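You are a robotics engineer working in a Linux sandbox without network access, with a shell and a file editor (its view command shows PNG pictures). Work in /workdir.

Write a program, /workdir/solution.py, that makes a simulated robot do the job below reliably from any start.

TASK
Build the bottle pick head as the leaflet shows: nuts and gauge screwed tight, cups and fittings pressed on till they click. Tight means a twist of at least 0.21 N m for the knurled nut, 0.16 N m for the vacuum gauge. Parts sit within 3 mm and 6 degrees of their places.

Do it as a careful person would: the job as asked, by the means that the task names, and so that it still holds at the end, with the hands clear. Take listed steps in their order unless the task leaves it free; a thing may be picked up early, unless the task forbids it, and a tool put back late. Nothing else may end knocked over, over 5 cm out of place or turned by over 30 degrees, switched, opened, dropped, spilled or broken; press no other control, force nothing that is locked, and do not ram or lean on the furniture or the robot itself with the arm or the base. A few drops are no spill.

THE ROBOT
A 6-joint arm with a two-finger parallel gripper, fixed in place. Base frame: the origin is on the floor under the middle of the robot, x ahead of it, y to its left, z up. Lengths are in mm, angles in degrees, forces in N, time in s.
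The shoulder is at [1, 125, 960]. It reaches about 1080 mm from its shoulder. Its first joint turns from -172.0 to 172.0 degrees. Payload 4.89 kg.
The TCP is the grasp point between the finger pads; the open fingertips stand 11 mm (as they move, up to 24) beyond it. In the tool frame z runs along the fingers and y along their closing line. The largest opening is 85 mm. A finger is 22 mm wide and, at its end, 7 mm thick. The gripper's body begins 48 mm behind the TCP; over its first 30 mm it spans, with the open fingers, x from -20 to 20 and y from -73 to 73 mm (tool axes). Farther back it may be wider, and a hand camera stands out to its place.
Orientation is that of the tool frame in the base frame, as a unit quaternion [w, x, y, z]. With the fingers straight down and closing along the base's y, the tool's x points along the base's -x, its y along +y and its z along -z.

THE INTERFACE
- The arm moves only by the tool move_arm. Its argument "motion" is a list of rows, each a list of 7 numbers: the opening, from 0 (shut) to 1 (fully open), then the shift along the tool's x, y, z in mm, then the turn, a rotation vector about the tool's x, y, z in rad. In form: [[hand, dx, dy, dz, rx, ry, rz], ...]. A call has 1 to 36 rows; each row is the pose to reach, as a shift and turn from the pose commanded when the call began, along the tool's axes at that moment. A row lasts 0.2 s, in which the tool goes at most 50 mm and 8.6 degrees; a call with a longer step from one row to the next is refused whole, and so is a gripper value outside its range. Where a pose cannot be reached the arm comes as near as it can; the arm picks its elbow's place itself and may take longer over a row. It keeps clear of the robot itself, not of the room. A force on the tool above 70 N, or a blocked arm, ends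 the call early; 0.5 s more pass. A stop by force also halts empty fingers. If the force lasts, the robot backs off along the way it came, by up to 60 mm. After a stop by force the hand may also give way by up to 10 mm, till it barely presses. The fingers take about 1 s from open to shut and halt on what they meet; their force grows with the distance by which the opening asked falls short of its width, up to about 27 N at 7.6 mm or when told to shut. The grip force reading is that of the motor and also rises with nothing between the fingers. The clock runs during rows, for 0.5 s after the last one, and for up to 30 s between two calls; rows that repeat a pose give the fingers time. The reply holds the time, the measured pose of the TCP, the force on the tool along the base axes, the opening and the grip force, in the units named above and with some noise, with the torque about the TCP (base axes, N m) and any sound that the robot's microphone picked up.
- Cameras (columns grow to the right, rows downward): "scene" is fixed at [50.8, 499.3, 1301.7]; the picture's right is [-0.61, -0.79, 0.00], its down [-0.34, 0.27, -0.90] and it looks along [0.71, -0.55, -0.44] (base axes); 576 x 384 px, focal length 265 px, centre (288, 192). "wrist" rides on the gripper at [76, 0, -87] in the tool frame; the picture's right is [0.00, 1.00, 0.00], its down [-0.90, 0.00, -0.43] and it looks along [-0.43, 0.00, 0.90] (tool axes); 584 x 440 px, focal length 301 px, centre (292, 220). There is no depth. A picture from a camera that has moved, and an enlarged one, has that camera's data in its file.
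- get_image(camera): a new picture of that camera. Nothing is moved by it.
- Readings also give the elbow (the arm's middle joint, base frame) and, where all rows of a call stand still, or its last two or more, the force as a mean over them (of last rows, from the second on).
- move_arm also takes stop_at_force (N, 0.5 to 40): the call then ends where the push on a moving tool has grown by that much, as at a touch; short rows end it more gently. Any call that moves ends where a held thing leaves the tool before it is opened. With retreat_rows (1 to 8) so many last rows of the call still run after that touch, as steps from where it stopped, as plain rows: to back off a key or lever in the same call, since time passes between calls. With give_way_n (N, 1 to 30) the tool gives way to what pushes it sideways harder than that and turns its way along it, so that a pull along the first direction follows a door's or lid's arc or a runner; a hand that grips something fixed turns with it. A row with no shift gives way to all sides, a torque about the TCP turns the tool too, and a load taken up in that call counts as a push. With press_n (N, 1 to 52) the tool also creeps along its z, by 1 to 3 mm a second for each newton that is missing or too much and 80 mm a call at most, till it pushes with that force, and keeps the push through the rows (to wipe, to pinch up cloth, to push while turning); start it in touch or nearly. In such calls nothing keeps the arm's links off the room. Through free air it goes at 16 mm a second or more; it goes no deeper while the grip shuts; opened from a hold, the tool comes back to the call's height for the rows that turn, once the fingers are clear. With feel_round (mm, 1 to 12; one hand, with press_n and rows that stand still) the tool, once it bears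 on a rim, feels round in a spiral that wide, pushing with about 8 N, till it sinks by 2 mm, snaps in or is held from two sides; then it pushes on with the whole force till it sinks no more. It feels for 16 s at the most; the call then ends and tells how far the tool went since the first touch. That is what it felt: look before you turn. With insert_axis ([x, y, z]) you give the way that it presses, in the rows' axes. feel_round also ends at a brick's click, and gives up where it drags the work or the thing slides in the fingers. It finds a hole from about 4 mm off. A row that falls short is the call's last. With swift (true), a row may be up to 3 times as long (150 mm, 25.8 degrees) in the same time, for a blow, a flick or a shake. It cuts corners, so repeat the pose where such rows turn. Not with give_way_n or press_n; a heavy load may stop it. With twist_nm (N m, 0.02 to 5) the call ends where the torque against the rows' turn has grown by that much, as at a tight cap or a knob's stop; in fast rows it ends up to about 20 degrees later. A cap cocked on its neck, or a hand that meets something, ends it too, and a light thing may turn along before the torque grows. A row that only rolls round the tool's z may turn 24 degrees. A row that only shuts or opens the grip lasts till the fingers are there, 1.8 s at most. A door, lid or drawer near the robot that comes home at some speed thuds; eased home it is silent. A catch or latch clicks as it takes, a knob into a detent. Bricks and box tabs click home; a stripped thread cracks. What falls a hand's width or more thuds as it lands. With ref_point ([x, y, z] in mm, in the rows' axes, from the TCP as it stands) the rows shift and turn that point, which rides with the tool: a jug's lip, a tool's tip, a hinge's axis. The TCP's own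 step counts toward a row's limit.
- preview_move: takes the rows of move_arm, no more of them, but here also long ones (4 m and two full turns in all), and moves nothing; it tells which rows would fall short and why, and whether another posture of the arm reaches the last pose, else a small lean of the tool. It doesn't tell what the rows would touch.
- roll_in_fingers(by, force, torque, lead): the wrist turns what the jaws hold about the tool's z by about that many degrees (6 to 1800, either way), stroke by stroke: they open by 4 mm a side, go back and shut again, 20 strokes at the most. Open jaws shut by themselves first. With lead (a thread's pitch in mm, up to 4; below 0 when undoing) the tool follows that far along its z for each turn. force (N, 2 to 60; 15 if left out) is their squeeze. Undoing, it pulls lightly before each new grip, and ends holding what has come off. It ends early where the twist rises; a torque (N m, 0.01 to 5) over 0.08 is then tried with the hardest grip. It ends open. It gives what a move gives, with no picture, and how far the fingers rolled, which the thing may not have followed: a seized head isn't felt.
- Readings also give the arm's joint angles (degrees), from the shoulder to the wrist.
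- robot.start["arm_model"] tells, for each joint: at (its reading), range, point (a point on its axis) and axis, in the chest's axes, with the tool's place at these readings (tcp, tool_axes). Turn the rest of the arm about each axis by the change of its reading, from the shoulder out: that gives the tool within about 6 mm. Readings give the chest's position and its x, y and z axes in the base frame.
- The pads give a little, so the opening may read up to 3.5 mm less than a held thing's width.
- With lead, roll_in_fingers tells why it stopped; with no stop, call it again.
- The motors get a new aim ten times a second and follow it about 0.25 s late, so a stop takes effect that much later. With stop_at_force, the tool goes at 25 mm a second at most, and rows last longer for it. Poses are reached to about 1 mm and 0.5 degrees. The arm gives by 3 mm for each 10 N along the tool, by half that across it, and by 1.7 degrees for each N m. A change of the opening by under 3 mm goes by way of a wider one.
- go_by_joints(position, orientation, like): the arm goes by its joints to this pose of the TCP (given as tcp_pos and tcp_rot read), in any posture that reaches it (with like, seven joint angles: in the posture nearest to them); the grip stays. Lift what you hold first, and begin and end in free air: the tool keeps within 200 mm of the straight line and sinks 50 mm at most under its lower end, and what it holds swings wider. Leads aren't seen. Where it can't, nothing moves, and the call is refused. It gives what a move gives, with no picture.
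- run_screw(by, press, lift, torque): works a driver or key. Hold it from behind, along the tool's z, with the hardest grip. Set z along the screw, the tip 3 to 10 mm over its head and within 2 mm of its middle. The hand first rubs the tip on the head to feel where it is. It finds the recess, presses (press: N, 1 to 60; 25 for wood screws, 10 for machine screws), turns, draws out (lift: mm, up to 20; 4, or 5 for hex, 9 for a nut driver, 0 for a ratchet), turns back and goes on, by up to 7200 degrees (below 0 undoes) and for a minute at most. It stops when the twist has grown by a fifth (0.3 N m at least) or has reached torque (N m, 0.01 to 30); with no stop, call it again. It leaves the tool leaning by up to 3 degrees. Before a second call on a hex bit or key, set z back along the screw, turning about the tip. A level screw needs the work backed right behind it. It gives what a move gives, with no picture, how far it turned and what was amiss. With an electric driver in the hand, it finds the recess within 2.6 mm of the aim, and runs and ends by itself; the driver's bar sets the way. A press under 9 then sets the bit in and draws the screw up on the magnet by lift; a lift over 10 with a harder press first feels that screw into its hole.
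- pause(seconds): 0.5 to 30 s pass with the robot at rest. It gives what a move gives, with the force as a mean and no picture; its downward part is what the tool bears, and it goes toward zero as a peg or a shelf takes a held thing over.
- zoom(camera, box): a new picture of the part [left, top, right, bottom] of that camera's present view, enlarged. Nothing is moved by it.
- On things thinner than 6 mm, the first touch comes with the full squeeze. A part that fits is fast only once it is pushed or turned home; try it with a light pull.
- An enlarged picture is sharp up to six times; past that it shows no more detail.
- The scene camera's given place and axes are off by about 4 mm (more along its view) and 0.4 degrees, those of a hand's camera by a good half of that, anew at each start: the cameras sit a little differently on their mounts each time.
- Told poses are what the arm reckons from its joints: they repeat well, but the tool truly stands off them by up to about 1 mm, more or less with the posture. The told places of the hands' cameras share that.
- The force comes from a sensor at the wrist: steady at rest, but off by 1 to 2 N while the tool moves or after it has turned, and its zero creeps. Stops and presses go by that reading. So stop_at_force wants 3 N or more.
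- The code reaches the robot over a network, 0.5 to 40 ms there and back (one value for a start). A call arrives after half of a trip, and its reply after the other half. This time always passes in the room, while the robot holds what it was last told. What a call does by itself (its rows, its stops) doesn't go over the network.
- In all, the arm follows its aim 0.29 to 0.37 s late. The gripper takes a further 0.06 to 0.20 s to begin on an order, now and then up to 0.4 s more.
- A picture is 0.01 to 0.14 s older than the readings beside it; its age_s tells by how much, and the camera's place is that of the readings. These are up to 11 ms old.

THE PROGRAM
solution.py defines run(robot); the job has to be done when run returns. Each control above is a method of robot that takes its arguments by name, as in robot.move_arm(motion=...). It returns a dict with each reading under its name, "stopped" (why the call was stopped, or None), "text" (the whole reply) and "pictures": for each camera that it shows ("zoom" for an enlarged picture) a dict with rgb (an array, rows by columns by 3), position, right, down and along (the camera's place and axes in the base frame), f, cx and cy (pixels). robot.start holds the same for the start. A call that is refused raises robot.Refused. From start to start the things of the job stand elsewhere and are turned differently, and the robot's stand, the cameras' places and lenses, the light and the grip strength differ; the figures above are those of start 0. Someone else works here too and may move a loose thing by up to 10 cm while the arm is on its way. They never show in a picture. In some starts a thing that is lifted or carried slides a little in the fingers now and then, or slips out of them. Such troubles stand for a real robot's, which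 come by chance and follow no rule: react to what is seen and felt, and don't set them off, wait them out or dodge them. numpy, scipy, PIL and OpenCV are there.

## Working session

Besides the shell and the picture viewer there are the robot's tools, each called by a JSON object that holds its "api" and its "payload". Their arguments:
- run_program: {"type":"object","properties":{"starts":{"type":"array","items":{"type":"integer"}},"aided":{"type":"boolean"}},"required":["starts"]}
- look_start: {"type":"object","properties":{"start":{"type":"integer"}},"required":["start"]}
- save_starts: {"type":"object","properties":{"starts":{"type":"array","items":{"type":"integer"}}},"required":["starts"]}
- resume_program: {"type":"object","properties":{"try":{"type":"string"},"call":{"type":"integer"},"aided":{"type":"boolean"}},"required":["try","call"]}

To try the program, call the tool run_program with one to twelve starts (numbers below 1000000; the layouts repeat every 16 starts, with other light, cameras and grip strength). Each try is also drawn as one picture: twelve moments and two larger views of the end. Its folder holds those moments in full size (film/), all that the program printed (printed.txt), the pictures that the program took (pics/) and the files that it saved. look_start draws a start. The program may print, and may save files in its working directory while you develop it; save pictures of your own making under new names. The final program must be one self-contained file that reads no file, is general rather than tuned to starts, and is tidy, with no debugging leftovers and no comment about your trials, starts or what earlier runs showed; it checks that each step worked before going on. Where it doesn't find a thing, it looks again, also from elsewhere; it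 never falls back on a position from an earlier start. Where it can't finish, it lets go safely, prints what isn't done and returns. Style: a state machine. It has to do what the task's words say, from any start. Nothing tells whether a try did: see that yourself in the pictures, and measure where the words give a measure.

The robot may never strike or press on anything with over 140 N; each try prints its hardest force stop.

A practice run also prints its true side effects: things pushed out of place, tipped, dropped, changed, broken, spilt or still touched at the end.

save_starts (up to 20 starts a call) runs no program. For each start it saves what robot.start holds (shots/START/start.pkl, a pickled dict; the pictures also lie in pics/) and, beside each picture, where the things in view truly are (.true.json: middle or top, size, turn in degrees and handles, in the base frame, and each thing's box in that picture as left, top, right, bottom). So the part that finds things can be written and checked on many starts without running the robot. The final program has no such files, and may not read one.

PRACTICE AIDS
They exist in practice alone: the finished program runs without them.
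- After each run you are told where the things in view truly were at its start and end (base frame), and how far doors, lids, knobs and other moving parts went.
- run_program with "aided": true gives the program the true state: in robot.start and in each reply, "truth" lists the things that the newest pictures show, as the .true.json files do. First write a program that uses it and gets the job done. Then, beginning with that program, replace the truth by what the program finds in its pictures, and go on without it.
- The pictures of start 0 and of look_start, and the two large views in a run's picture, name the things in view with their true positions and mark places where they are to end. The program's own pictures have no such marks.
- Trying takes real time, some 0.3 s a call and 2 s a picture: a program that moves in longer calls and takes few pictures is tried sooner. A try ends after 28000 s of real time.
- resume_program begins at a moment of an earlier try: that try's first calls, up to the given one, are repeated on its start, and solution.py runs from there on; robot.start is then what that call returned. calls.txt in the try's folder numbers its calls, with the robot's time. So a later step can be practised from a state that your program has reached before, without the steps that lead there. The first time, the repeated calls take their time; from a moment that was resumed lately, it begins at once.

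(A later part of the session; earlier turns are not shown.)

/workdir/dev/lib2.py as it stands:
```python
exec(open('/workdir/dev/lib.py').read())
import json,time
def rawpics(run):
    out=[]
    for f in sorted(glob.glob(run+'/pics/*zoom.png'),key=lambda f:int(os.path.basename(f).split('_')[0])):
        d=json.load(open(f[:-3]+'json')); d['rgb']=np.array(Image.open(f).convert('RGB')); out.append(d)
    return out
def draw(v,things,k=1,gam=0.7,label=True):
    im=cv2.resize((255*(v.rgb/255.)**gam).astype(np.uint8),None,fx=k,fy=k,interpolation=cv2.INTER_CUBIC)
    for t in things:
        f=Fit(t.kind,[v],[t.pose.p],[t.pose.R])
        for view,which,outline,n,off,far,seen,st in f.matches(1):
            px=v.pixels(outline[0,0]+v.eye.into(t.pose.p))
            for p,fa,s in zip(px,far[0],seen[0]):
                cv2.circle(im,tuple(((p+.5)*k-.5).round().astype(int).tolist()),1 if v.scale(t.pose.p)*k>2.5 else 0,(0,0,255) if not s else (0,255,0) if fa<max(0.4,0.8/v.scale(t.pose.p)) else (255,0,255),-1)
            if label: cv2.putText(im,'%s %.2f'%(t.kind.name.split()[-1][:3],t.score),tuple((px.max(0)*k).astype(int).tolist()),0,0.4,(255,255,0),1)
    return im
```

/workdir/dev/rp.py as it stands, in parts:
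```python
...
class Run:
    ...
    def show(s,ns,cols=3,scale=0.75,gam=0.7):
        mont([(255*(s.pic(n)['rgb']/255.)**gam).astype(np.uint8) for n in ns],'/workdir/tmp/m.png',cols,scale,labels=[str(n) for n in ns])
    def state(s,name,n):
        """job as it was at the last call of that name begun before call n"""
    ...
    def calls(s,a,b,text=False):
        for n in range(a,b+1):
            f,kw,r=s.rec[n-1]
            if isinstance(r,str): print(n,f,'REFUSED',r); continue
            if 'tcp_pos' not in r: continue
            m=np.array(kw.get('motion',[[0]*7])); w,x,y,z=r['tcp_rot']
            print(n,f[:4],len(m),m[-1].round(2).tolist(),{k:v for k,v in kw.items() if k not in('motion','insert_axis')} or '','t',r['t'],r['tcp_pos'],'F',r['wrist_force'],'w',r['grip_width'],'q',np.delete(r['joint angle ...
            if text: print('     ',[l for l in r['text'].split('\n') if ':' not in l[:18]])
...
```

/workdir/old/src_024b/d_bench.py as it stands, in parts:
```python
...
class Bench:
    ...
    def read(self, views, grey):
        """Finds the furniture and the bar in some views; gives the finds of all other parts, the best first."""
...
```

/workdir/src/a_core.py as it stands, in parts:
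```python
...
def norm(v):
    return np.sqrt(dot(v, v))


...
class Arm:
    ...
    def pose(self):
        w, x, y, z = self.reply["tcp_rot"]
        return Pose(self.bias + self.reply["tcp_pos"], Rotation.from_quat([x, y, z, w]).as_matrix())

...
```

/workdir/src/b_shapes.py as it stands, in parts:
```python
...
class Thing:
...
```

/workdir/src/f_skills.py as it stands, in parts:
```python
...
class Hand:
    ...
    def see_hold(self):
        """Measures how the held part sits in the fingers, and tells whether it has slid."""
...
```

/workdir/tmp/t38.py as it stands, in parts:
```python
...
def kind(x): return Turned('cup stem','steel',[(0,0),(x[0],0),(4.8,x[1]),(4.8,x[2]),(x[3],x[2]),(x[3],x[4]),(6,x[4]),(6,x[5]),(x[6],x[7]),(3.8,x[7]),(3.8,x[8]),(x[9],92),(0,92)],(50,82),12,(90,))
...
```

View /workdir/runs/028_start115/film.png

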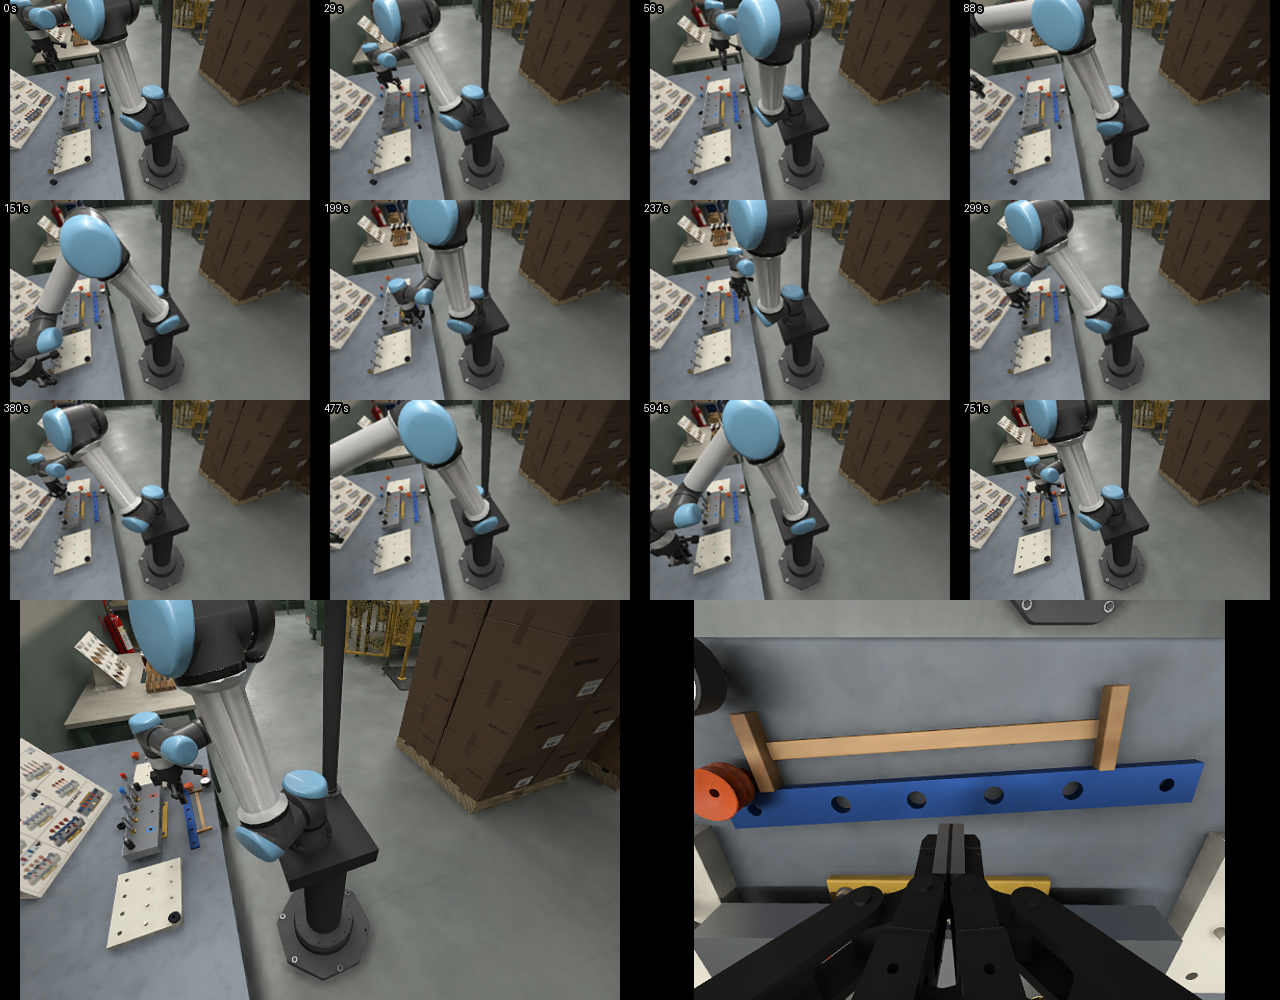

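```bash
cd /workdir; ./lg 126 150 425 190 | grep -v "^#[0-9]* survey"
```

```text
#155 examine spring [-98.4 436. -39.5] tilt 1 s0.71 -> None 
#155 TROUBLE look the coil spring is no longer where it was
#169 SEARCH [-98. 436. -40.]: spring [-78.8 493.8 -39.] tilt 1 s0.70 
#173 examine spring [-46.1 477.3 -39.8] tilt 1 s0.65 -> [-0.8 -0.4 0.6] tilt 0 s0.72 
#173 PLAN spring [-46.9 476.9 -39.2] tilt 0 s0.72 cost 0.9 lean 0 hold [0. 0. 20.3] slant 0 open 29 -> SEAT 
#180 FORCED DROP coil spring [50. -26. 34.3]
#181 TROUBLE put forced
#186 examine spring [50. -26. 8.3] tilt 0 s0.00 -> [-0. 0.3 -2.9] tilt 2 s0.60 
#190 examine spring [50. 78. 8.3] tilt 0 s0.00 -> [-0.1 0.5 0.7] tilt 0 s0.64 
#194 examine spring [50. 26. 8.3] tilt 0 s0.00 -> [0.1 0.3 -0.2] tilt 1 s0.64 
#198 examine spring [50. -25.7 5.4] tilt 2 s0.60 -> [0.2 -0.2 4.4] tilt 0 s0.59 
#198 PLAN spring [50.2 -25.9 9.9] tilt 0 s0.59 cost 0.9 lean 0 hold [0. 0. 20.3] slant 0 open 29 -> SEAT 
#205 hold slid=False [-0. 0.1 20.5] slant 0.7 | still s0.58 | other s0.56 [0.2 -0. 4.7] 10 
#207 > move stop_=3.5 | row 10: touch | F [-0.3, 0.0, 0.6] w 15.3 
#207 lower True off [0.2 0.2 1.7] lean 1 
#213 examine spring [50. -26. 8.3] tilt 0 s0.00 -> [0.1 0.1 -3.] tilt 2 s0.59 
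#213 TROUBLE check the coil spring did not stay on its seat
#218 examine spring [50. 78. 8.3] tilt 0 s0.00 -> [0.1 0.6 0.7] tilt 1 s0.66 
#222 examine spring [50. 26. 8.3] tilt 0 s0.00 -> [0. -0. 0.6] tilt 1 s0.66 
#259 examine stem [153.3 334.2 -3.] tilt 0 s0.38 -> [-0.2 0.3 0.4] tilt 0 s0.61 
#263 examine stem [164.6 283.6 -3.] tilt 0 s0.34 -> [0.1 0.3 -0.1] tilt 0 s0.61 
#269 examine spring [49.7 -25.8 9.6] tilt 5 s0.49 -> [-0.2 0.7 0.8] tilt 3 s0.42 
#269 PLAN spring [49.5 -25.1 10.4] tilt 3 s0.42 cost 1.0 lean 3 hold [0. 0. 20.3] slant 0 open 29 -> SEAT 
#276 hold slid=False [-0.1 0.1 20.3] slant 0.4 | still s0.54 | other s0.57 [-3.6 -0.1 -0.7] 20 
#279 > move stop_=3.5 | row 4: touch | F [-0.1, -0.3, 0.4] w 15.3 
#280 lower True off [-0.8 -0.2 1.9] lean 0 
#286 examine spring [50. -26. 8.3] tilt 0 s0.00 -> [-0.3 -0.4 -0.8] tilt 2 s0.59 
#290 examine spring [-78.4 494.3 -39.6] tilt 2 s0.63 -> [-0.4 -0.2 -0.2] tilt 0 s0.66 
#290 PLAN spring [-78.8 494. -39.8] tilt 0 s0.66 cost 0.9 lean 0 hold [0. 0. 20.3] slant 0 open 29 -> SEAT 
#298 hold slid=False [0.1 0. 20.2] slant 0.1 | still s0.54 | other s0.62 [2.1 -0. 1.6] 26 
#301 > move stop_=3.5 | row 11: touch | F [-0.3, -0.4, -0.5] w 15.5 
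#301 lower True off [-0.4 -0.4 0.3] lean 0 
#307 examine spring [50. -78. 8.3] tilt 0 s0.00 -> [-0.6 -0.4 -0.2] tilt 1 s0.64 
#311 examine stem [164.7 283.9 -3.1] tilt 0 s0.61 -> [0.3 -0.1 0.3] tilt 0 s0.62 
#311 PLAN stem [165. 283.9 -2.8] tilt 0 s0.62 cost 0.1 lean 0 hold [0. 0. 43.3] slant 0 open 25 -> SEAT 
#318 hold slid=False [0.4 -0.1 42.9] slant 0.6 | still s0.30 | other s0.53 [-0.2 -0. -0.1] 27 
#320 > move stop_=3.5 | row 31: touch | F [-0.4, 0.2, 0.4] w 12.0 
#320 lower True off [0.1 -0. -0.2] lean 1 
#326 examine stem [50. 78. 23.5] tilt 0 s0.00 -> [-0. 0.6 0.4] tilt 0 s0.58 
#330 examine stem [153.2 334.5 -2.6] tilt 0 s0.61 -> [-0. -0. -0.1] tilt 0 s0.62 
#330 PLAN stem [153.2 334.5 -2.7] tilt 0 s0.62 cost 0.1 lean 0 hold [0. 0. 43.3] slant 0 open 25 -> SEAT 
#337 hold slid=True [1. 0. 43.1] slant 0.8 | still s0.22 | other s0.26 [4.7 -0. 3.8] 57 
#339 hold slid=False [1. 0. 43.1] slant 0.8 | still s0.23 | other s0.25 [11.4 -0. -1.7] 12 
#342 > move stop_=3.5 | row 9: touch | F [-0.2, 0.6, 0.0] w 12.0 
#343 lower False off [2.3 0.9 34.4] lean 1 
#346 hold slid=False [1. 0. 43.1] slant 0.8 | still s0.23 | other s0.20 [26. -0.1 6.2] 42 
#348 > move stop_=3.5 | row 6: touch | F [-1.1, -0.2, 0.2] w 12.0 
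#349 > move press=5 feel_=3 | row 5: it sank and bears again, or is held from two sides; the commanded pose is now the m | F [-1.0, 0.6, 1.0] w 12.0 [0.5, -0.3, -6.9] 
#349 lower False off [0.3 0.3 34.] lean 1 
#352 hold slid=False [1. 0. 43.1] slant 0.8 | still s0.21 | other s0.20 [5.8 -0. 3.8] 57 
#355 > move stop_=3.5 | row 7: touch | F [-0.8, -0.2, 0.0] w 12.0 
#356 lower False off [-2.1 -0.1 27.] lean 1 
#357 TROUBLE put the cup stem does not go home
#359 hold slid=True [14.6 -0.2 51.8] slant 24.9 | still s0.20 | other s0.45 [26.4 -0.2 18.6] 56 
#361 > move stop_=4 | row 22: touch | F [-0.3, 0.1, 0.9] w 11.6 
#375 SEARCH [-107. 285. 69.]: stem [-89.1 290.8 -6.4] tilt 0 s0.77; stem [-209.1 122. -36.3] tilt 103 s0.26; stem [64.4 130.2 12.9] tilt 76 s0.21; stem [28.7 446.1 -31.8] tilt 89 s0.18 (6s)
#379 examine stem [-89.1 290.8 -6.4] tilt 0 s0.77 -> [-0.3 0. 0.1] tilt 0 s0.67 
#379 PLAN stem [-89.4 290.8 -6.4] tilt 0 s0.67 cost 0.2 lean 0 hold [0. 0. 43.3] slant 0 open 25 -> SEAT 
#386 hold slid=False [0.1 0.1 43.3] slant 0.4 | still s0.29 | other s0.46 [1.1 -0.1 3.7] 27 
#389 > move stop_=3.5 | row 9: touch | F [-0.4, 1.3, -0.3] w 11.6 
#390 > move press=5 feel_=2 | row 5: it sank and bears again, or is held from two sides; the commanded pose is now the m | F [-0.2, 0.7, 0.0] w 11.6 [-3.8, 0.7, -5.3] 
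#390 lower False off [-4.4 1.2 31.] lean 0 
#393 hold slid=False [-0.1 0.1 43.3] slant 1.6 | still s0.28 | other s0.45 [0.7 0.1 4.2] 29 
#395 > move stop_=3.5 | row 9: touch | F [0.9, 0.9, -1.2] w 11.6 
#396 > move press=5 feel_=3 | row 5: it sank and bears again, or is held from two sides; the commanded pose is now the m | F [-0.2, -0.1, 1.4] w 11.6 [-2.0, 1.6, -14.5] 
#396 lower False off [-1.9 1.6 22.6] lean 2 
#399 hold slid=True [1.7 -0.1 46.9] slant 7.4 | still s0.30 | other s0.44 [3. -0.3 2.7] 35 
#401 hold slid=False [1.7 -0.2 46.9] slant 7.4 | still s0.27 | other s0.52 [-0.1 0.1 0.1] 28 
#403 > move stop_=3.5 | row 12: touch | F [-0.3, -0.1, 0.5] w 11.6 
#404 > move press=5 feel_=4 | row 5: it sank and bears again, or is held from two sides; the commanded pose is now the m | F [-0.8, 0.4, -0.1] w 11.6 [-2.7, 0.1, -13.5] 
#404 lower False off [-3.1 0.9 18.8] lean 7 
#405 TROUBLE put the cup stem does not go home
#407 hold slid=True [2.9 0.1 40.3] slant 1.2 | still s0.33 | other s0.51 [3.9 0.2 -8.] 23 
#409 > move stop_=4 | row 18: touch | F [0.5, 0.0, 0.5] w 11.6 
#423 SEARCH [-90. 290. 78.]: stem [-88.7 289.8 -6.5] tilt 0 s0.75; stem [65.5 128.7 9.6] tilt 99 s0.29; stem [-212.2 122.7 -38.5] tilt 81 s0.25; stem [38.3 448.8 -27.5] tilt 102 s0.24 (7s)
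```

```bash
cd /workdir && cat > tmp/t50.py <<'E'
exec(open('/workdir/dev/rp.py').read())
R=Run(126); R.show([211,213,222,324,326,318,337,346,386],3,.75); R.calls(340,343); R.calls(387,390)
for n in (213,326,346,386,399): print(n,[(t['name'][-6:],t['centre'],t.get('tilt')) for t in R.rec[n-1][2].get('truth',[]) if ('spring' in t['name'] or 'stem' in t['name']) and t['centre'][2]>795])
E
python tmp/t50.py
```

```text
340 move 8 [0.0, -0.06, -0.21, 18.17, -0.0, 0.0, -0.0] {'stop_at_force': 5} t 724.0 [720.7, 75.2, 906.0] F [0.0, 0.1, 0.1] w 12.0 q [-5, 29, 88, 117, 90, -5] 
341 move 3 [0.0, -0.66, 0.19, 0.9, -0.0, 0.0, -0.0]  t 725.3 [721.9, 75.8, 904.8] F [0.2, 0.0, 0.1] w 12.0 q [-5, 29, 88, 117, 90, -5] 
342 move 32 [0.0, -0.65, -0.04, 52.54, 0.0, 0.0, 0.0] {'stop_at_force': 3.5} t 727.7 [721.5, 75.6, 893.3] F [-0.2, 0.6, 0.0] w 12.0 q [-5, 30, 89, 119, 90, -5] stopped in row 9: the force on the tool changed by as much as was aske
343 move 5 [0.0, 0.0, 0.0, 0.0, 0.0, 0.0, 0.0] {'press_n': 5, 'feel_round': 2} t 745.0 [723.7, 76.3, 892.7] F [-1.2, 1.9, 4.0] w 12.0 q [-5, 30, 89, 119, 90, -4] 
387 move 7 [0.0, -0.68, -0.72, 16.93, -0.0, 0.01, 0.0] {'stop_at_force': 5} t 859.5 [720.3, 75.3, 906.1] F [-0.3, -0.4, 0.6] w 11.6 q [-5, 29, 89, 117, 90, -65] 
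388 move 3 [0.0, -0.31, 0.34, 0.86, 0.0, -0.0, 0.0]  t 860.8 [720.3, 75.4, 905.0] F [0.2, -0.4, 0.6] w 11.6 q [-5, 29, 89, 117, 90, -65] 
389 move 32 [0.0, -0.41, -0.2, 52.6, 0.0, 0.0, 0.0] {'stop_at_force': 3.5} t 863.2 [719.9, 75.8, 894.9] F [-0.4, 1.3, -0.3] w 11.6 q [-5, 30, 89, 119, 90, -65] stopped in row 9: the force on the tool changed by as much as was aske
390 move 5 [0.0, 0.0, 0.0, 0.0, 0.0, 0.0, 0.0] {'press_n': 5, 'feel_round': 2} t 870.8 [715.8, 76.9, 889.4] F [-0.2, 0.7, 0.0] w 11.6 q [-5, 30, 90, 118, 90, -65] stopped in row 5: it sank and bears again, or is held from two sides; 
213 [('spring', [720.0, 76.0, 800.0], 0), ('spring', [720.0, 128.0, 800.0], 0), ('spring', [720.0, 24.0, 800.0], 0)]
326 [('spring', [719.0, -29.0, 800.0], 0), ('spring', [720.0, 76.0, 800.0], 0), ('spring', [720.0, 128.0, 800.0], 0), ('spring', [719.0, 23.0, 800.0], 0), ('p stem', [720.0, 128.0, 816.0], 0)]
346 [('spring', [719.0, -29.0, 800.0], 0), ('spring', [722.0, 72.0, 798.0], 64), ('spring', [720.0, 128.0, 800.0], 0), ('p stem', [717.0, 79.0, 869.0], 7), ('spring', [719.0, 23.0, 800.0], 0), ('p stem', [720.0, 128.0, 816.0], 0)]
386 [('spring', [719.0, -29.0, 800.0], 0), ('spring', [725.0, 72.0, 799.0], 56), ('spring', [720.0, 128.0, 800.0], 0), ('p stem', [719.0, 76.0, 879.0], 0), ('spring', [719.0, 23.0, 800.0], 0), ('p stem', [720.0, 128.0, 816.0], 0)]
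399 [('spring', [719.0, -29.0, 800.0], 0), ('spring', [725.0, 72.0, 799.0], 55), ('spring', [720.0, 128.0, 800.0], 0), ('p stem', [720.0, 74.0, 881.0], 9), ('spring', [719.0, 23.0, 800.0], 0), ('p stem', [720.0, 128.0, 816.0], 0)]
```

View /workdir/tmp/m.png

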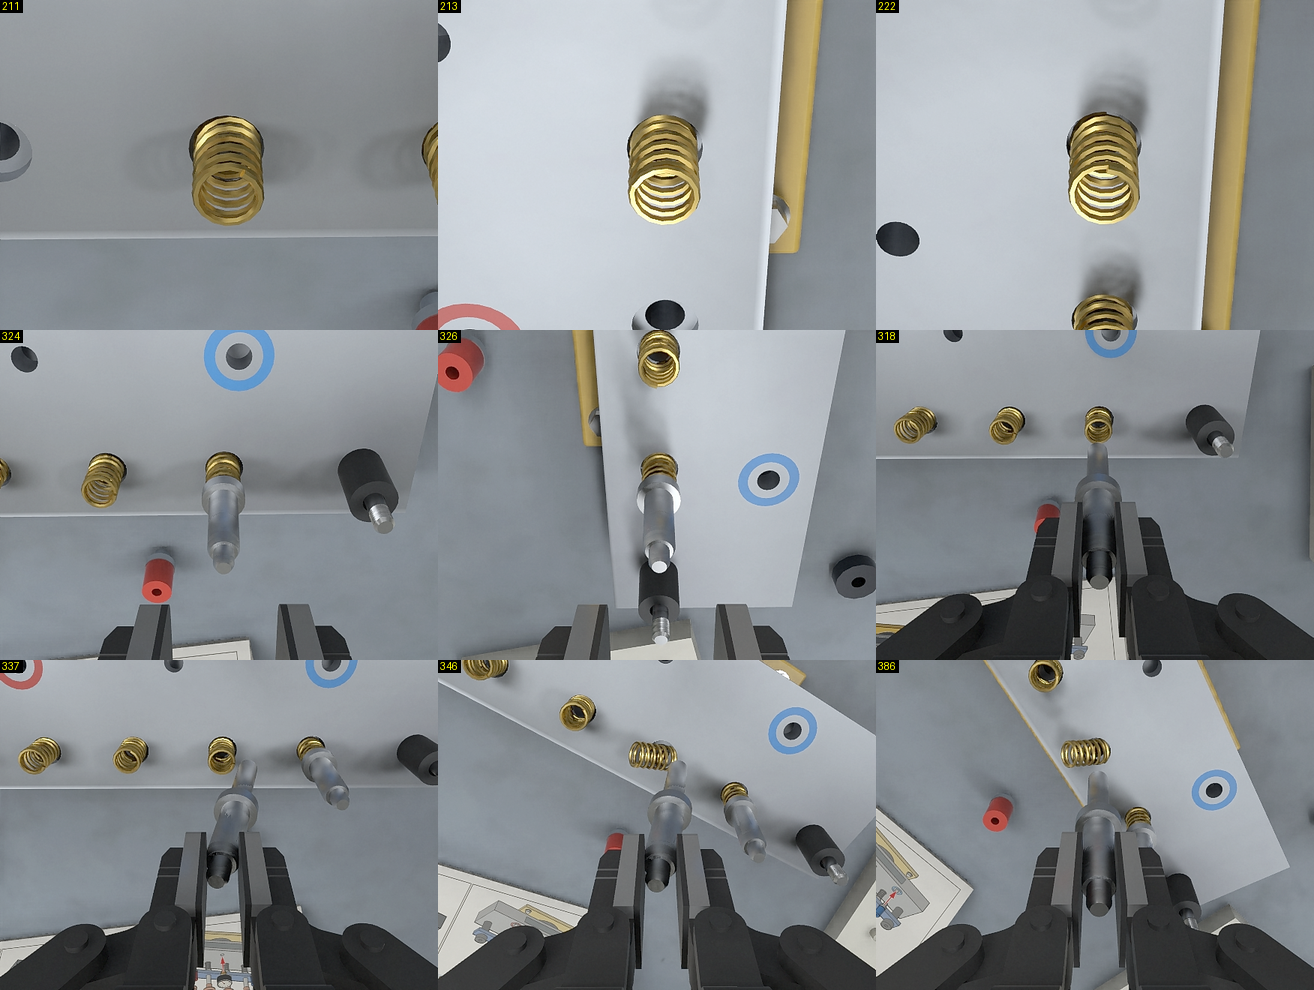

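```bash
cd /workdir && cat tmp/t43.py; cat tmp/cmp2.py; cat tmp/t44.py; cat tmp/par.sh; cat dev/ed.py; cat dev/lib.py | head -12; cat > tmp/t50.py <<'E'
exec(open('/workdir/dev/rp.py').read())
R=Run(126); R.calls(331,339)
for n in range(332,340): print(n,R.rec[n-1][2].get('wrist_torque'),[(t['centre'],t.get('tilt')) for t in R.rec[n-1][2].get('truth',[]) if ('stem' in t['name']) and t.get('tilt')])
E
python tmp/t50.py; ls runs | grep -E "^02[1-7]" | tr '\n' ' '
```

```text
# regression of examine / see_hold: prints scores by kind
exec(open('/workdir/dev/rp.py').read())
out={}
for s in sys.argv[1:]:
    R=Run(s)
    for nm,n,_ in R.snaps:
        if nm=='Hand.examine' and not os.environ.get('HOLD'):
            job,a,k=R.state(nm,n); j,a,vs=close_views(R,n)
            if len(vs)<2: continue
            it=iter(vs); job.hand.look_from=lambda *a,**k:0; job.eye.close_up=lambda *a:next(it); job.hand.planner.vantages=lambda *a:[0]*len(vs)
            r=job.hand.examine(*a,**k); out[s,n]=(('seated ' if k else 'loose ')+a[0].kind.name,r.score if r else 0,r and r.pose.p,r and r.pose.axis)
        if nm=='Hand.see_hold':
            job,a,k=R.state(nm,n); F=[]; _r=refit
            def refit(*a,**k): F.append(_r(*a,**k)); return F[-1]
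            sl=job.hand.see_hold(); refit=_r; h=job.hand.hold
            out[s,n]=('hold '+h.kind.name,max(f.score for f in F) if sl else F[0].score,h.pose.p,h.pose.axis,sl,F[0].score,max(f.score for f in F[1:]))
pickle.dump(out,open('tmp/reg_%s_%s.pkl'%(os.environ['TAG'],sys.argv[1]),'wb'))
import pickle,glob,sys,numpy as np
A,B=[{k:v for f in glob.glob('tmp/reg_%s_*.pkl'%t) for k,v in pickle.load(open(f,'rb')).items()} for t in sys.argv[1:3]]
def d(v): return '%s %s %3.0f %.2f/%.2f'%('SLID' if v[4] else '    ',v[2].round(1),np.degrees(np.arctan2(v[3][0],-v[3][2])),v[5],v[6])
for k in A:
    if A[k][4] or B[k][4]: print(k,A[k][0][5:].split()[-1],d(A[k]),'|',d(B[k]),'<<<' if np.linalg.norm(A[k][2]-B[k][2])>1 else '')
exec(open('/workdir/dev/rp.py').read())
ims=[]
for a in sys.argv[1:]:
    s,n=map(int,a.split(':')); R=Run(s); job,a,k=R.state('see_hold',n); F=[]; _r=refit
    def refit(*a,**k): F.append(_r(*a,**k)); return F[-1]
    print(job.hand.hold.pose.p,job.hand.see_hold(),[round(float(f.score),2) for f in F]); refit=_r; v=R.views[0]
    ims+=[draw(v,F[:1]),draw(v,[Thing(F[0].kind,v.tool@job.hand.hold.pose)])]
mont([i[20:420,130:450] for i in ims],'tmp/m.png',6,.8)
#!/bin/bash
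# usage: par.sh script args...  (splits args over two processes)
s=$1; shift; a=("$@"); n=$(( (${#a[@]}+1)/2 ))
export OMP_NUM_THREADS=1 OPENBLAS_NUM_THREADS=1
python $s "${a[@]:0:$n}" > tmp/o1 2>&1 & python $s "${a[@]:$n}" > tmp/o2 2>&1; wait; cat tmp/o1 tmp/o2
def sub(f,a,b,n=1):
    f=f if '/' in f else __import__('glob').glob('/workdir/src/%s_*.py'%f)[0]
    s=open(f).read(); assert s.count(a)>=1,(f,a); assert n==0 or s.count(a)==1,('many',f,a); open(f,'w').write(s.replace(a,b))
def between(f,a,z,b):
    f=f if '/' in f else __import__('glob').glob('/workdir/src/%s_*.py'%f)[0]
    s=open(f).read(); assert s.count(a)==1,(f,a,s.count(a)); i=s.index(a); j=s.index(z,i+1) if z else len(s); open(f,'w').write(s[:i]+b+s[j:])
import sys,pickle,glob,os
sys.path.insert(0,'/workdir/dev')
for _f in sorted(glob.glob(os.environ.get('SRC','/workdir/src')+'/*.py')): exec(compile(open(_f).read(),_f,'exec'))
from mont import mont
from PIL import Image
np.set_printoptions(suppress=True,linewidth=200,precision=2)
def toview(d):
    v=View.__new__(View); v.__dict__.update(d)
    for k in ('told','tool','eye'): setattr(v,k,Pose(**d[k]))
    return v
def plane(v,O,ax,ay,xr,yr,ppm,grid=10,gam=0.6):
    xs=np.arange(xr[0],xr[1],1/ppm); ys=np.arange(yr[0],yr[1],1/ppm)
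331 move 7 [0.29, -19.44, 0.29, 50.25, -0.03, 0.21, -0.26]  t 704.6 [823.1, 383.7, 869.5] F [0.0, -0.3, -0.1] w 25.6 q [18, 58, 44, 101, 90, 3] 
333 move 13 [0.29, -0.08, -0.1, 37.27, 0.0, -0.0, 0.0] {'stop_at_force': 6} t 708.2 [823.6, 383.7, 832.0] F [-0.3, 0.2, 0.3] w 25.6 q [18, 59, 46, 105, 90, 3] 
334 move 2 [0.0, 0.0, 0.0, 0.0, 0.0, 0.0, 0.0]  t 709.7 [823.6, 383.7, 832.0] F [-0.8, 0.2, 0.2] w 12.0 q [18, 59, 46, 105, 90, 3] 
335 move 6 [0.0, 0.11, 0.03, -20.12, 0.0, -0.0, 0.0] {'stop_at_force': 15} t 711.7 [823.6, 383.5, 852.0] F [0.7, 0.0, -1.5] w 11.6 q [18, 58, 44, 103, 90, 3] 
336 move 29 [0.0, 179.44, -271.06, -72.28, 0.0, -0.0, 0.26]  t 718.5 [719.2, 75.6, 924.8] F [0.8, 1.1, -1.2] w 12.0 q [-5, 28, 88, 116, 90, -5] 
338 move 5 [0.0, -2.06, -0.18, 0.46, -0.0, 0.01, 0.0]  t 721.2 [721.7, 75.8, 924.6] F [0.2, -0.6, -1.3] w 12.0 q [-5, 28, 87, 115, 90, -5] 
332 None []
333 [-0.02, -0.05, 0.01] []
334 [-0.03, -0.12, 0.01] []
335 [0.0, 0.1, -0.01] []
336 [-0.16, 0.12, -0.01] [([719.0, 82.0, 870.0], 10)]
337 None [([719.0, 82.0, 870.0], 10)]
338 [0.07, 0.05, -0.01] [([720.0, 82.0, 869.0], 10)]
339 None [([720.0, 82.0, 869.0], 10)]
021_start67 022_start68 022_start73 022_start78 022_start83 023_start64 023_start65 023_start66 023_start69 023_start70 023_start71 023_start72 023_start74 023_start75 023_start76 023_start79 023_start84 024_start64 024_start65 024_start66 024_start70 024_start71 024_start72 024_start79 024_start84 025_start80 025_start85 025_start90 025_start91 025_start92 025_start93 025_start94 025_start99 026_start100 026_start102 026_start103 026_start104 026_start105 026_start111 026_start97 026_start98 027_start112 027_start113 027_start115 027_start117 027_start118 027_start121 027_start123 027_start126 
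```

```bash
cd /workdir && cat > tmp/t54.py <<'E'
# see_hold against truth
exec(open('/workdir/dev/rp.py').read())
tot=0
for s in sys.argv[1:]:
    R=Run(s)
    for nm,n,_ in R.snaps:
        if nm=='Hand.see_hold':
            job,a,k=R.state(nm,n); h0=job.hand.hold; w=job.arm.width
            T=[t for t in R.rec[n][2].get('truth') or [] if t['name']==h0.kind.name]
            tool=job.arm.pose; p0=Thing(h0.kind,tool@h0.pose)
            T=[t for t in T if norm(t['centre']-p0.pose.p)<40]
            if not T: continue
            t=min(T,key=lambda t:norm(t['centre']-p0.pose.p)); tt=min(t['tilt'],180-t['tilt']) if h0.kind.reversible else t['tilt']; tot+=1
            bad0=norm(t['centre']-p0.pose.p)>2.3 or abs(tt-p0.tilt)>3.5
            if not bad0 and not os.environ.get('ALL'): continue
            sl=job.hand.see_hold(); p1=Thing(h0.kind,R.views[0].tool@job.hand.hold.pose)
            bad=norm(t['centre']-p1.pose.p)>2.3 or abs(tt-p1.tilt)>3.5
            if bad or bad0 or sl: print(s,n,h0.kind.name.split()[-1],'w',w,'true change',((t['centre']-p0.pose.p)@tool.R).round(),'%.0f->%.0f'%(p0.tilt,tt),'SLID' if sl else '','err',((t['centre']-p1.pose.p)@tool.R).round(),'%.0f'%(p1.tilt-tt),'<<<' if bad else '',flush=True)
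print(tot)
E
tmp/par.sh tmp/t54.py 80 85 90 91 92 93 94 99 100 102 103 104 105 111 97 98 112 113 runs/027_start115 117 118 121 123 126
```

```text
85 257 spring w 15.1 true change [-2. -1. -0.] 0->1  err [-2. -1. -0.] -0 
85 322 stem w 7.6 true change [-3.  2. 20.] 0->6 SLID err [ 0. -1. -3.] -0 <<<
85 326 stem w 7.6 true change [-7.  2. 20.] 0->10 SLID err [-2. -1.  0.] 0 
85 328 stem w 7.6 true change [-11.  -0.  19.] 0->16 SLID err [ 4.  1. -4.] 3 <<<
85 330 stem w 7.6 true change [-6.  0.  5.] 0->8 SLID err [ 0. -1.  1.] 0 
85 339 stem w 7.6 true change [-9.  0.  2.] 0->7 SLID err [ 1.  0. -6.] 1 <<<
85 346 stem w 7.6 true change [-4. -0.  3.] 0->9 SLID err [ 2. -1. -0.] -1 
85 353 stem w 7.6 true change [-5. -0.  3.] 0->9 SLID err [ 1. -1. -1.] -0 
85 355 stem w 7.6 true change [-7.  1.  2.] 0->9 SLID err [-1.  1. -1.] 0 
85 357 stem w 7.6 true change [ 1. -1. -4.] 0->2  err [ 1. -1. -4.] -1 <<<
85 362 stem w 7.6 true change [ 1. -1. -5.] 0->1  err [ 1. -1. -5.] -0 <<<
85 368 stem w 7.6 true change [ 1.  1. -5.] 0->1  err [ 1.  1. -5.] -0 <<<
85 373 stem w 7.6 true change [ 0.  0. -5.] 0->1  err [ 1.  0. -5.] -1 <<<
85 375 stem w 7.6 true change [ 3.  0. -4.] 0->0  err [ 3.  0. -4.] 0 <<<
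85 381 stem w 7.6 true change [ 1.  2. -5.] 0->1  err [ 1.  1. -5.] -1 <<<
85 387 stem w 7.6 true change [ 3.  1. -4.] 0->1  err [ 3.  0. -4.] -1 <<<
85 392 stem w 7.6 true change [ 3.  1. -4.] 0->1  err [ 3.  1. -4.] -1 <<<
85 395 stem w 7.6 true change [ 2.  2. -5.] 0->0  err [ 2.  2. -5.] 0 <<<
85 401 stem w 7.6 true change [ 1. -1. -4.] 0->1  err [ 1. -1. -4.] -1 <<<
85 406 stem w 7.6 true change [ 2. -1. -4.] 0->1  err [ 2. -1. -4.] -1 <<<
85 411 stem w 7.6 true change [ 2. -1. -4.] 0->1  err [ 2. -0. -4.] -1 <<<
85 413 stem w 7.6 true change [ 0. -0. -5.] 0->0  err [ 1. -0. -5.] 0 <<<
85 418 stem w 7.6 true change [ 2. -1. -4.] 0->1  err [ 2. -1. -4.] -1 <<<
85 424 stem w 7.6 true change [ 3.  0. -4.] 0->0  err [ 3. -0. -4.] 0 <<<
85 430 stem w 7.6 true change [ 3.  0. -3.] 0->0  err [ 3. -0. -4.] 0 <<<
85 432 stem w 7.6 true change [ 1.  1. -5.] 0->0  err [ 1.  1. -5.] 0 <<<
85 438 stem w 7.6 true change [ 3. -0. -3.] 0->0  err [ 3. -1. -3.] 0 <<<
85 444 stem w 7.6 true change [ 1.  1. -4.] 0->0  err [ 1.  1. -4.] 0 <<<
85 450 stem w 7.6 true change [ 1.  1. -4.] 0->1  err [ 1.  2. -4.] -1 <<<
85 453 stem w 7.6 true change [ 3.  1. -3.] 0->1  err [ 3.  1. -3.] -1 <<<
85 459 stem w 7.6 true change [ 3.  1. -4.] 0->2 SLID err [-0.  1.  0.] -0 
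85 513 stem w 12.0 true change [-2. -1.  2.] 0->1  err [-2. -1.  2.] -1 <<<
85 792 cup w 31.9 true change [-5. -1.  0.] 1->18 SLID err [-1. -1.  0.] -3 
85 892 cup w 31.9 true change [-0. -1. -4.] 0->1 SLID err [-1. -1.  1.] -1 
91 733 cup w 32.5 true change [14.  2.  4.] 88->94  err [14.  1.  4.] -7 <<<
92 95 sleeve w 20.1 true change [ 2. -2.  1.] 0->0  err [ 1. -2.  1.] 0 <<<
92 158 spring w 15.5 true change [ 2. -2. -0.] 0->0  err [ 2. -2. -0.] 1 <<<
92 180 spring w 15.2 true change [ 1. -2.  2.] 1->0  err [ 1. -2.  2.] 1 <<<
92 182 spring w 15.2 true change [-0. -2.  2.] 0->1  err [ 0. -2.  2.] -1 <<<
93 787 cup w 32.5 true change [-0. -1. -3.] 0->5  err [-0. -1. -3.] -5 <<<
94 150 spring w 15.6 true change [-1. -2.  0.] 0->0  err [-1. -2. -0.] 1 <<<
94 274 stem w 12.0 true change [-2. -2. -1.] 0->0  err [-1. -2. -1.] 0 <<<
94 295 stem w 12.0 true change [-1. -2. -1.] 0->0  err [-1. -2. -1.] 0 
100 96 sleeve w 19.2 true change [-0.  2.  1.] 0->0  err [-1.  2.  1.] 0 <<<
100 117 sleeve w 19.9 true change [-1.  2.  0.] 0->0  err [-2.  2.  0.] 1 <<<
100 398 spring w 15.0 true change [3. 1. 0.] 90->88  err [ 4.  1. -0.] 2 <<<
100 474 spring w 15.7 true change [ 1.  2. -2.] 0->1  err [ 1.  2. -2.] -1 <<<
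100 494 spring w 15.7 true change [-2.  2. -3.] 0->1  err [-2.  2. -2.] -1 <<<
100 496 spring w 15.7 true change [-0.  1.  0.] 0->11  err [-0.  1. -0.] -11 <<<
103 138 sleeve w 18.4 true change [ 10.  -0. -11.] 0->2 SLID err [ 1. -0. -2.] -2 
104 124 spring w 15.1 true change [1. 2. 1.] 0->2  err [1. 2. 1.] -1 <<<
104 126 spring w 15.1 true change [-2.  2.  0.] 1->2  err [-2.  2.  0.] -1 <<<
104 155 spring w 15.1 true change [1. 1. 1.] 0->12  err [1. 1. 1.] -11 <<<
104 175 spring w 15.7 true change [ 1.  1. -2.] 0->1  err [ 1.  1. -2.] -0 <<<
104 257 spring w 15.1 true change [ 3.  1. -0.] 0->0  err [ 3.  1. -0.] 1 <<<
104 1003 stem w 11.9 true change [-2.  1. -0.] 90->90  err [-2.  1. -0.] -0 
225
105 172 spring w 15.3 true change [1. 1. 2.] 0->0  err [1. 1. 2.] 0 <<<
105 625 stem w 12.0 true change [3. 1. 1.] 0->2 SLID err [-1.  1.  2.] -1 
105 627 stem w 12.0 true change [-5.  2.  9.] 0->2  err [-5.  2.  9.] -1 <<<
105 633 stem w 12.0 true change [-6.  2. 10.] 0->1 SLID err [-1.  1.  1.] -1 
98 215 spring w 15.2 true change [-0.  0.  1.] 90->85  err [-0.  1.  1.] 5 <<<
98 230 spring w 15.2 true change [-2. -0.  1.] 0->4  err [-1. -0.  1.] -4 <<<
98 317 spring w 15.5 true change [1. 1. 1.] 0->4  err [1. 1. 1.] -3 
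112 542 bar w 27.5 true change [ 1. -1. -4.] 0->7 SLID err [ 0. -1.  1.] 1 
113 176 spring w 15.2 true change [ 2. -1.  2.] 0->0  err [ 2. -1.  2.] 1 <<<
113 400 spring w 15.6 true change [2. 1. 2.] 0->24  err [2. 1. 2.] -23 <<<
113 419 spring w 15.2 true change [ 1. -0. -1.] 0->4  err [ 1. -0. -1.] -4 <<<
113 480 stem w 11.6 true change [-1. -2.  1.] 90->91  err [-1. -2.  0.] -1 
123 92 sleeve w 19.4 true change [-2.  0.  2.] 0->0  err [-2.  0.  2.] 0 <<<
123 171 spring w 15.1 true change [-3.  1.  0.] 0->1  err [-2.  1.  1.] -1 <<<
123 341 stem w 11.9 true change [-2. -1.  1.] 0->1  err [-2. -0.  1.] -1 
126 336 stem w 12.0 true change [-0.  7. 12.] 0->10 SLID err [-1.  7. 12.] -9 <<<
126 338 stem w 12.0 true change [-0.  7. 13.] 0->10  err [-0.  7. 13.] -10 <<<
126 345 stem w 12.0 true change [-1.  5. 11.] 0->7  err [-1.  5. 11.] -7 <<<
126 351 stem w 12.0 true change [ 3.  5. 12.] 0->9  err [ 3.  5. 11.] -9 <<<
126 358 stem w 11.6 true change [14.  0.  8.] 0->26 SLID err [ 0.  1. -1.] -0 
126 398 stem w 11.6 true change [ 1. -1.  0.] 0->9 SLID err [-1. -1. -3.] -0 <<<
126 400 stem w 11.6 true change [-1. -0. -4.] 0->0  err [-0. -0. -3.] 0 <<<
126 406 stem w 11.6 true change [-3.  0. -4.] 0->5 SLID err [-4. -0.  3.] 1 <<<
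126 440 stem w 11.6 true change [ 1. -1. -0.] 0->5 SLID err [-2. -1.  3.] -1 <<<
126 442 stem w 11.6 true change [-3. -1.  2.] 0->2  err [-3. -2.  2.] -2 <<<
126 449 stem w 11.6 true change [-1. -1.  2.] 0->1  err [-0. -0.  2.] -0 <<<
126 455 stem w 11.6 true change [-3. -1.  2.] 0->5 SLID err [-1. -0.  2.] 0 
126 490 stem w 11.6 true change [-2. -1. -0.] 0->7 SLID err [ 0. -1.  0.] 0 
126 499 stem w 11.6 true change [-3.  1.  0.] 0->4 SLID err [-2.  1.  3.] 0 <<<
126 501 stem w 11.6 true change [-2.  1.  2.] 0->1  err [-2.  1.  2.] -1 <<<
126 507 stem w 11.6 true change [-1.  1.  3.] 0->7 SLID err [-3.  1.  3.] -1 <<<
126 541 stem w 11.6 true change [-2.  1. -2.] 0->3  err [-2.  1. -2.] -2 <<<
126 554 stem w 11.6 true change [ 2.  1. -1.] 0->8 SLID err [-3.  1.  1.] -1 <<<
126 640 spring w 15.3 true change [ 1. -1.  0.] 90->60 SLID err [-1. -1. -0.] -0 
162
```

```bash
cd /workdir && python tmp/t44.py 91:733 105:625 113:400 104:155 126:336 100:496; ./lg 91 715 760 150; ./lg 113 392 410 150; ./lg 104 146 165 150
```

```text
[-3.48  0.   14.7 ] False [0.33, 0.21, 0.18, 0.16, 0.24, 0.36, 0.4, 0.28, 0.2, 0.22]
[ 7.72 -0.   35.93] True [0.1, 0.18, 0.16, 0.19, 0.19, 0.24, 0.23, 0.25, 0.25, 0.23]
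[-2.76  0.   23.3 ] False [0.42, 0.23, 0.2, 0.24, 0.37, 0.41, 0.44, 0.49, 0.42, 0.4]
[-0.84 -0.13 20.39] False [0.61, 0.45, 0.45, 0.54, 0.56, 0.62, 0.58, 0.57, 0.54, 0.46]
[ 0.07 -0.   43.12] True [0.1, 0.26, 0.22, 0.23, 0.22, 0.19, 0.22, 0.21, 0.26, 0.26]
[ 7.61  0.3  18.19] False [0.6, 0.47, 0.46, 0.52, 0.52, 0.6, 0.55, 0.52, 0.47, 0.41]
#720 examine cup [-140.2 -236. -35.5] tilt 23 s0.20 -> [0.9 1.3 5.3] tilt 123 s0.33 
#726 examine cup [-139.3 -234.8 -30.2] tilt 123 s0.33 -> [0.2 -0. 0.] tilt 123 s0.32 
#726 PLAN cup [-139.1 -234.8 -30.2] tilt 123 s0.32 cost 3.7 lean 23 hold [-3.4 0. 14.7] slant 105 open 46 -> cup [160. 110. -35.5] tilt 88 s0.00 (13s)
#734 hold slid=False [-3.6 0.1 14.7] slant 103.4 | still s0.36 | other s0.37 [-0. 0. 0.1] 1 
#736 > move stop_=3.5 | row 7: touch | F [0.6, 0.1, 0.7] w 32.5 
#736 lower True off [0.2 -0.3 0.3] lean 15 
#744 examine cup [160. 110. -35.5] tilt 88 s0.00 -> None 
#744 TROUBLE look the suction cup is no longer where it was
#757 SEARCH [160. 110. -36.]: cup [161.7 111.3 -35.] tilt 92 s0.41 
#393 examine spring [51.4 81.7 6.9] tilt 88 s0.32 -> [-0.2 0.2 2.4] tilt 88 s0.35 
#393 PLAN spring [51.2 82. 9.3] tilt 88 s0.35 cost 16.5 lean 28 hold [-2.8 0. 23.4] slant 60 open 29 -> spring [-0. 460. -40.5] tilt 0 s0.00 
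#401 hold slid=False [-3. -0.1 23.3] slant 59.3 | still s0.20 | other s0.49 [2.1 -0. 6.8] 46 
#404 > move stop_=3.5 | row 4: touch | F [0.1, 0.9, 0.9] w 15.6 
#404 lower True off [-0.8 0.8 1.2] lean 59 
#147 examine spring [-129.4 201. -39.8] tilt 1 s0.57 -> [-1.2 -0.1 1.3] tilt 1 s0.60 
#147 PLAN spring [-130.6 201. -38.5] tilt 1 s0.60 cost 0.9 lean 1 hold [0. 0. 20.3] slant 0 open 29 -> SEAT 
#154 hold slid=True [-0.8 -0.1 20.4] slant 12.0 | still s0.42 | other s0.59 [-0.8 0. 0.2] 12 
#156 hold slid=False [-0.9 -0.2 20.4] slant 12.4 | still s0.61 | other s0.61 [-0.3 -0. 0.4] 0 
#158 > move stop_=3.5 | row 8: touch | F [-0.1, 0.4, 0.9] w 15.1 
#159 > move press=5 feel_=2 | row 5: it sank and bears again, or is held from two sides; the commanded pose is now the m | F [0.8, 1.8, 0.7] w 15.1 [2
#159 lower True off [2.4 -0.7 2.] lean 12 
#165 examine spring [50. 78. 8.3] tilt 0 s0.00 -> [-0.5 -0.1 -0.7] tilt 1 s0.59 
```

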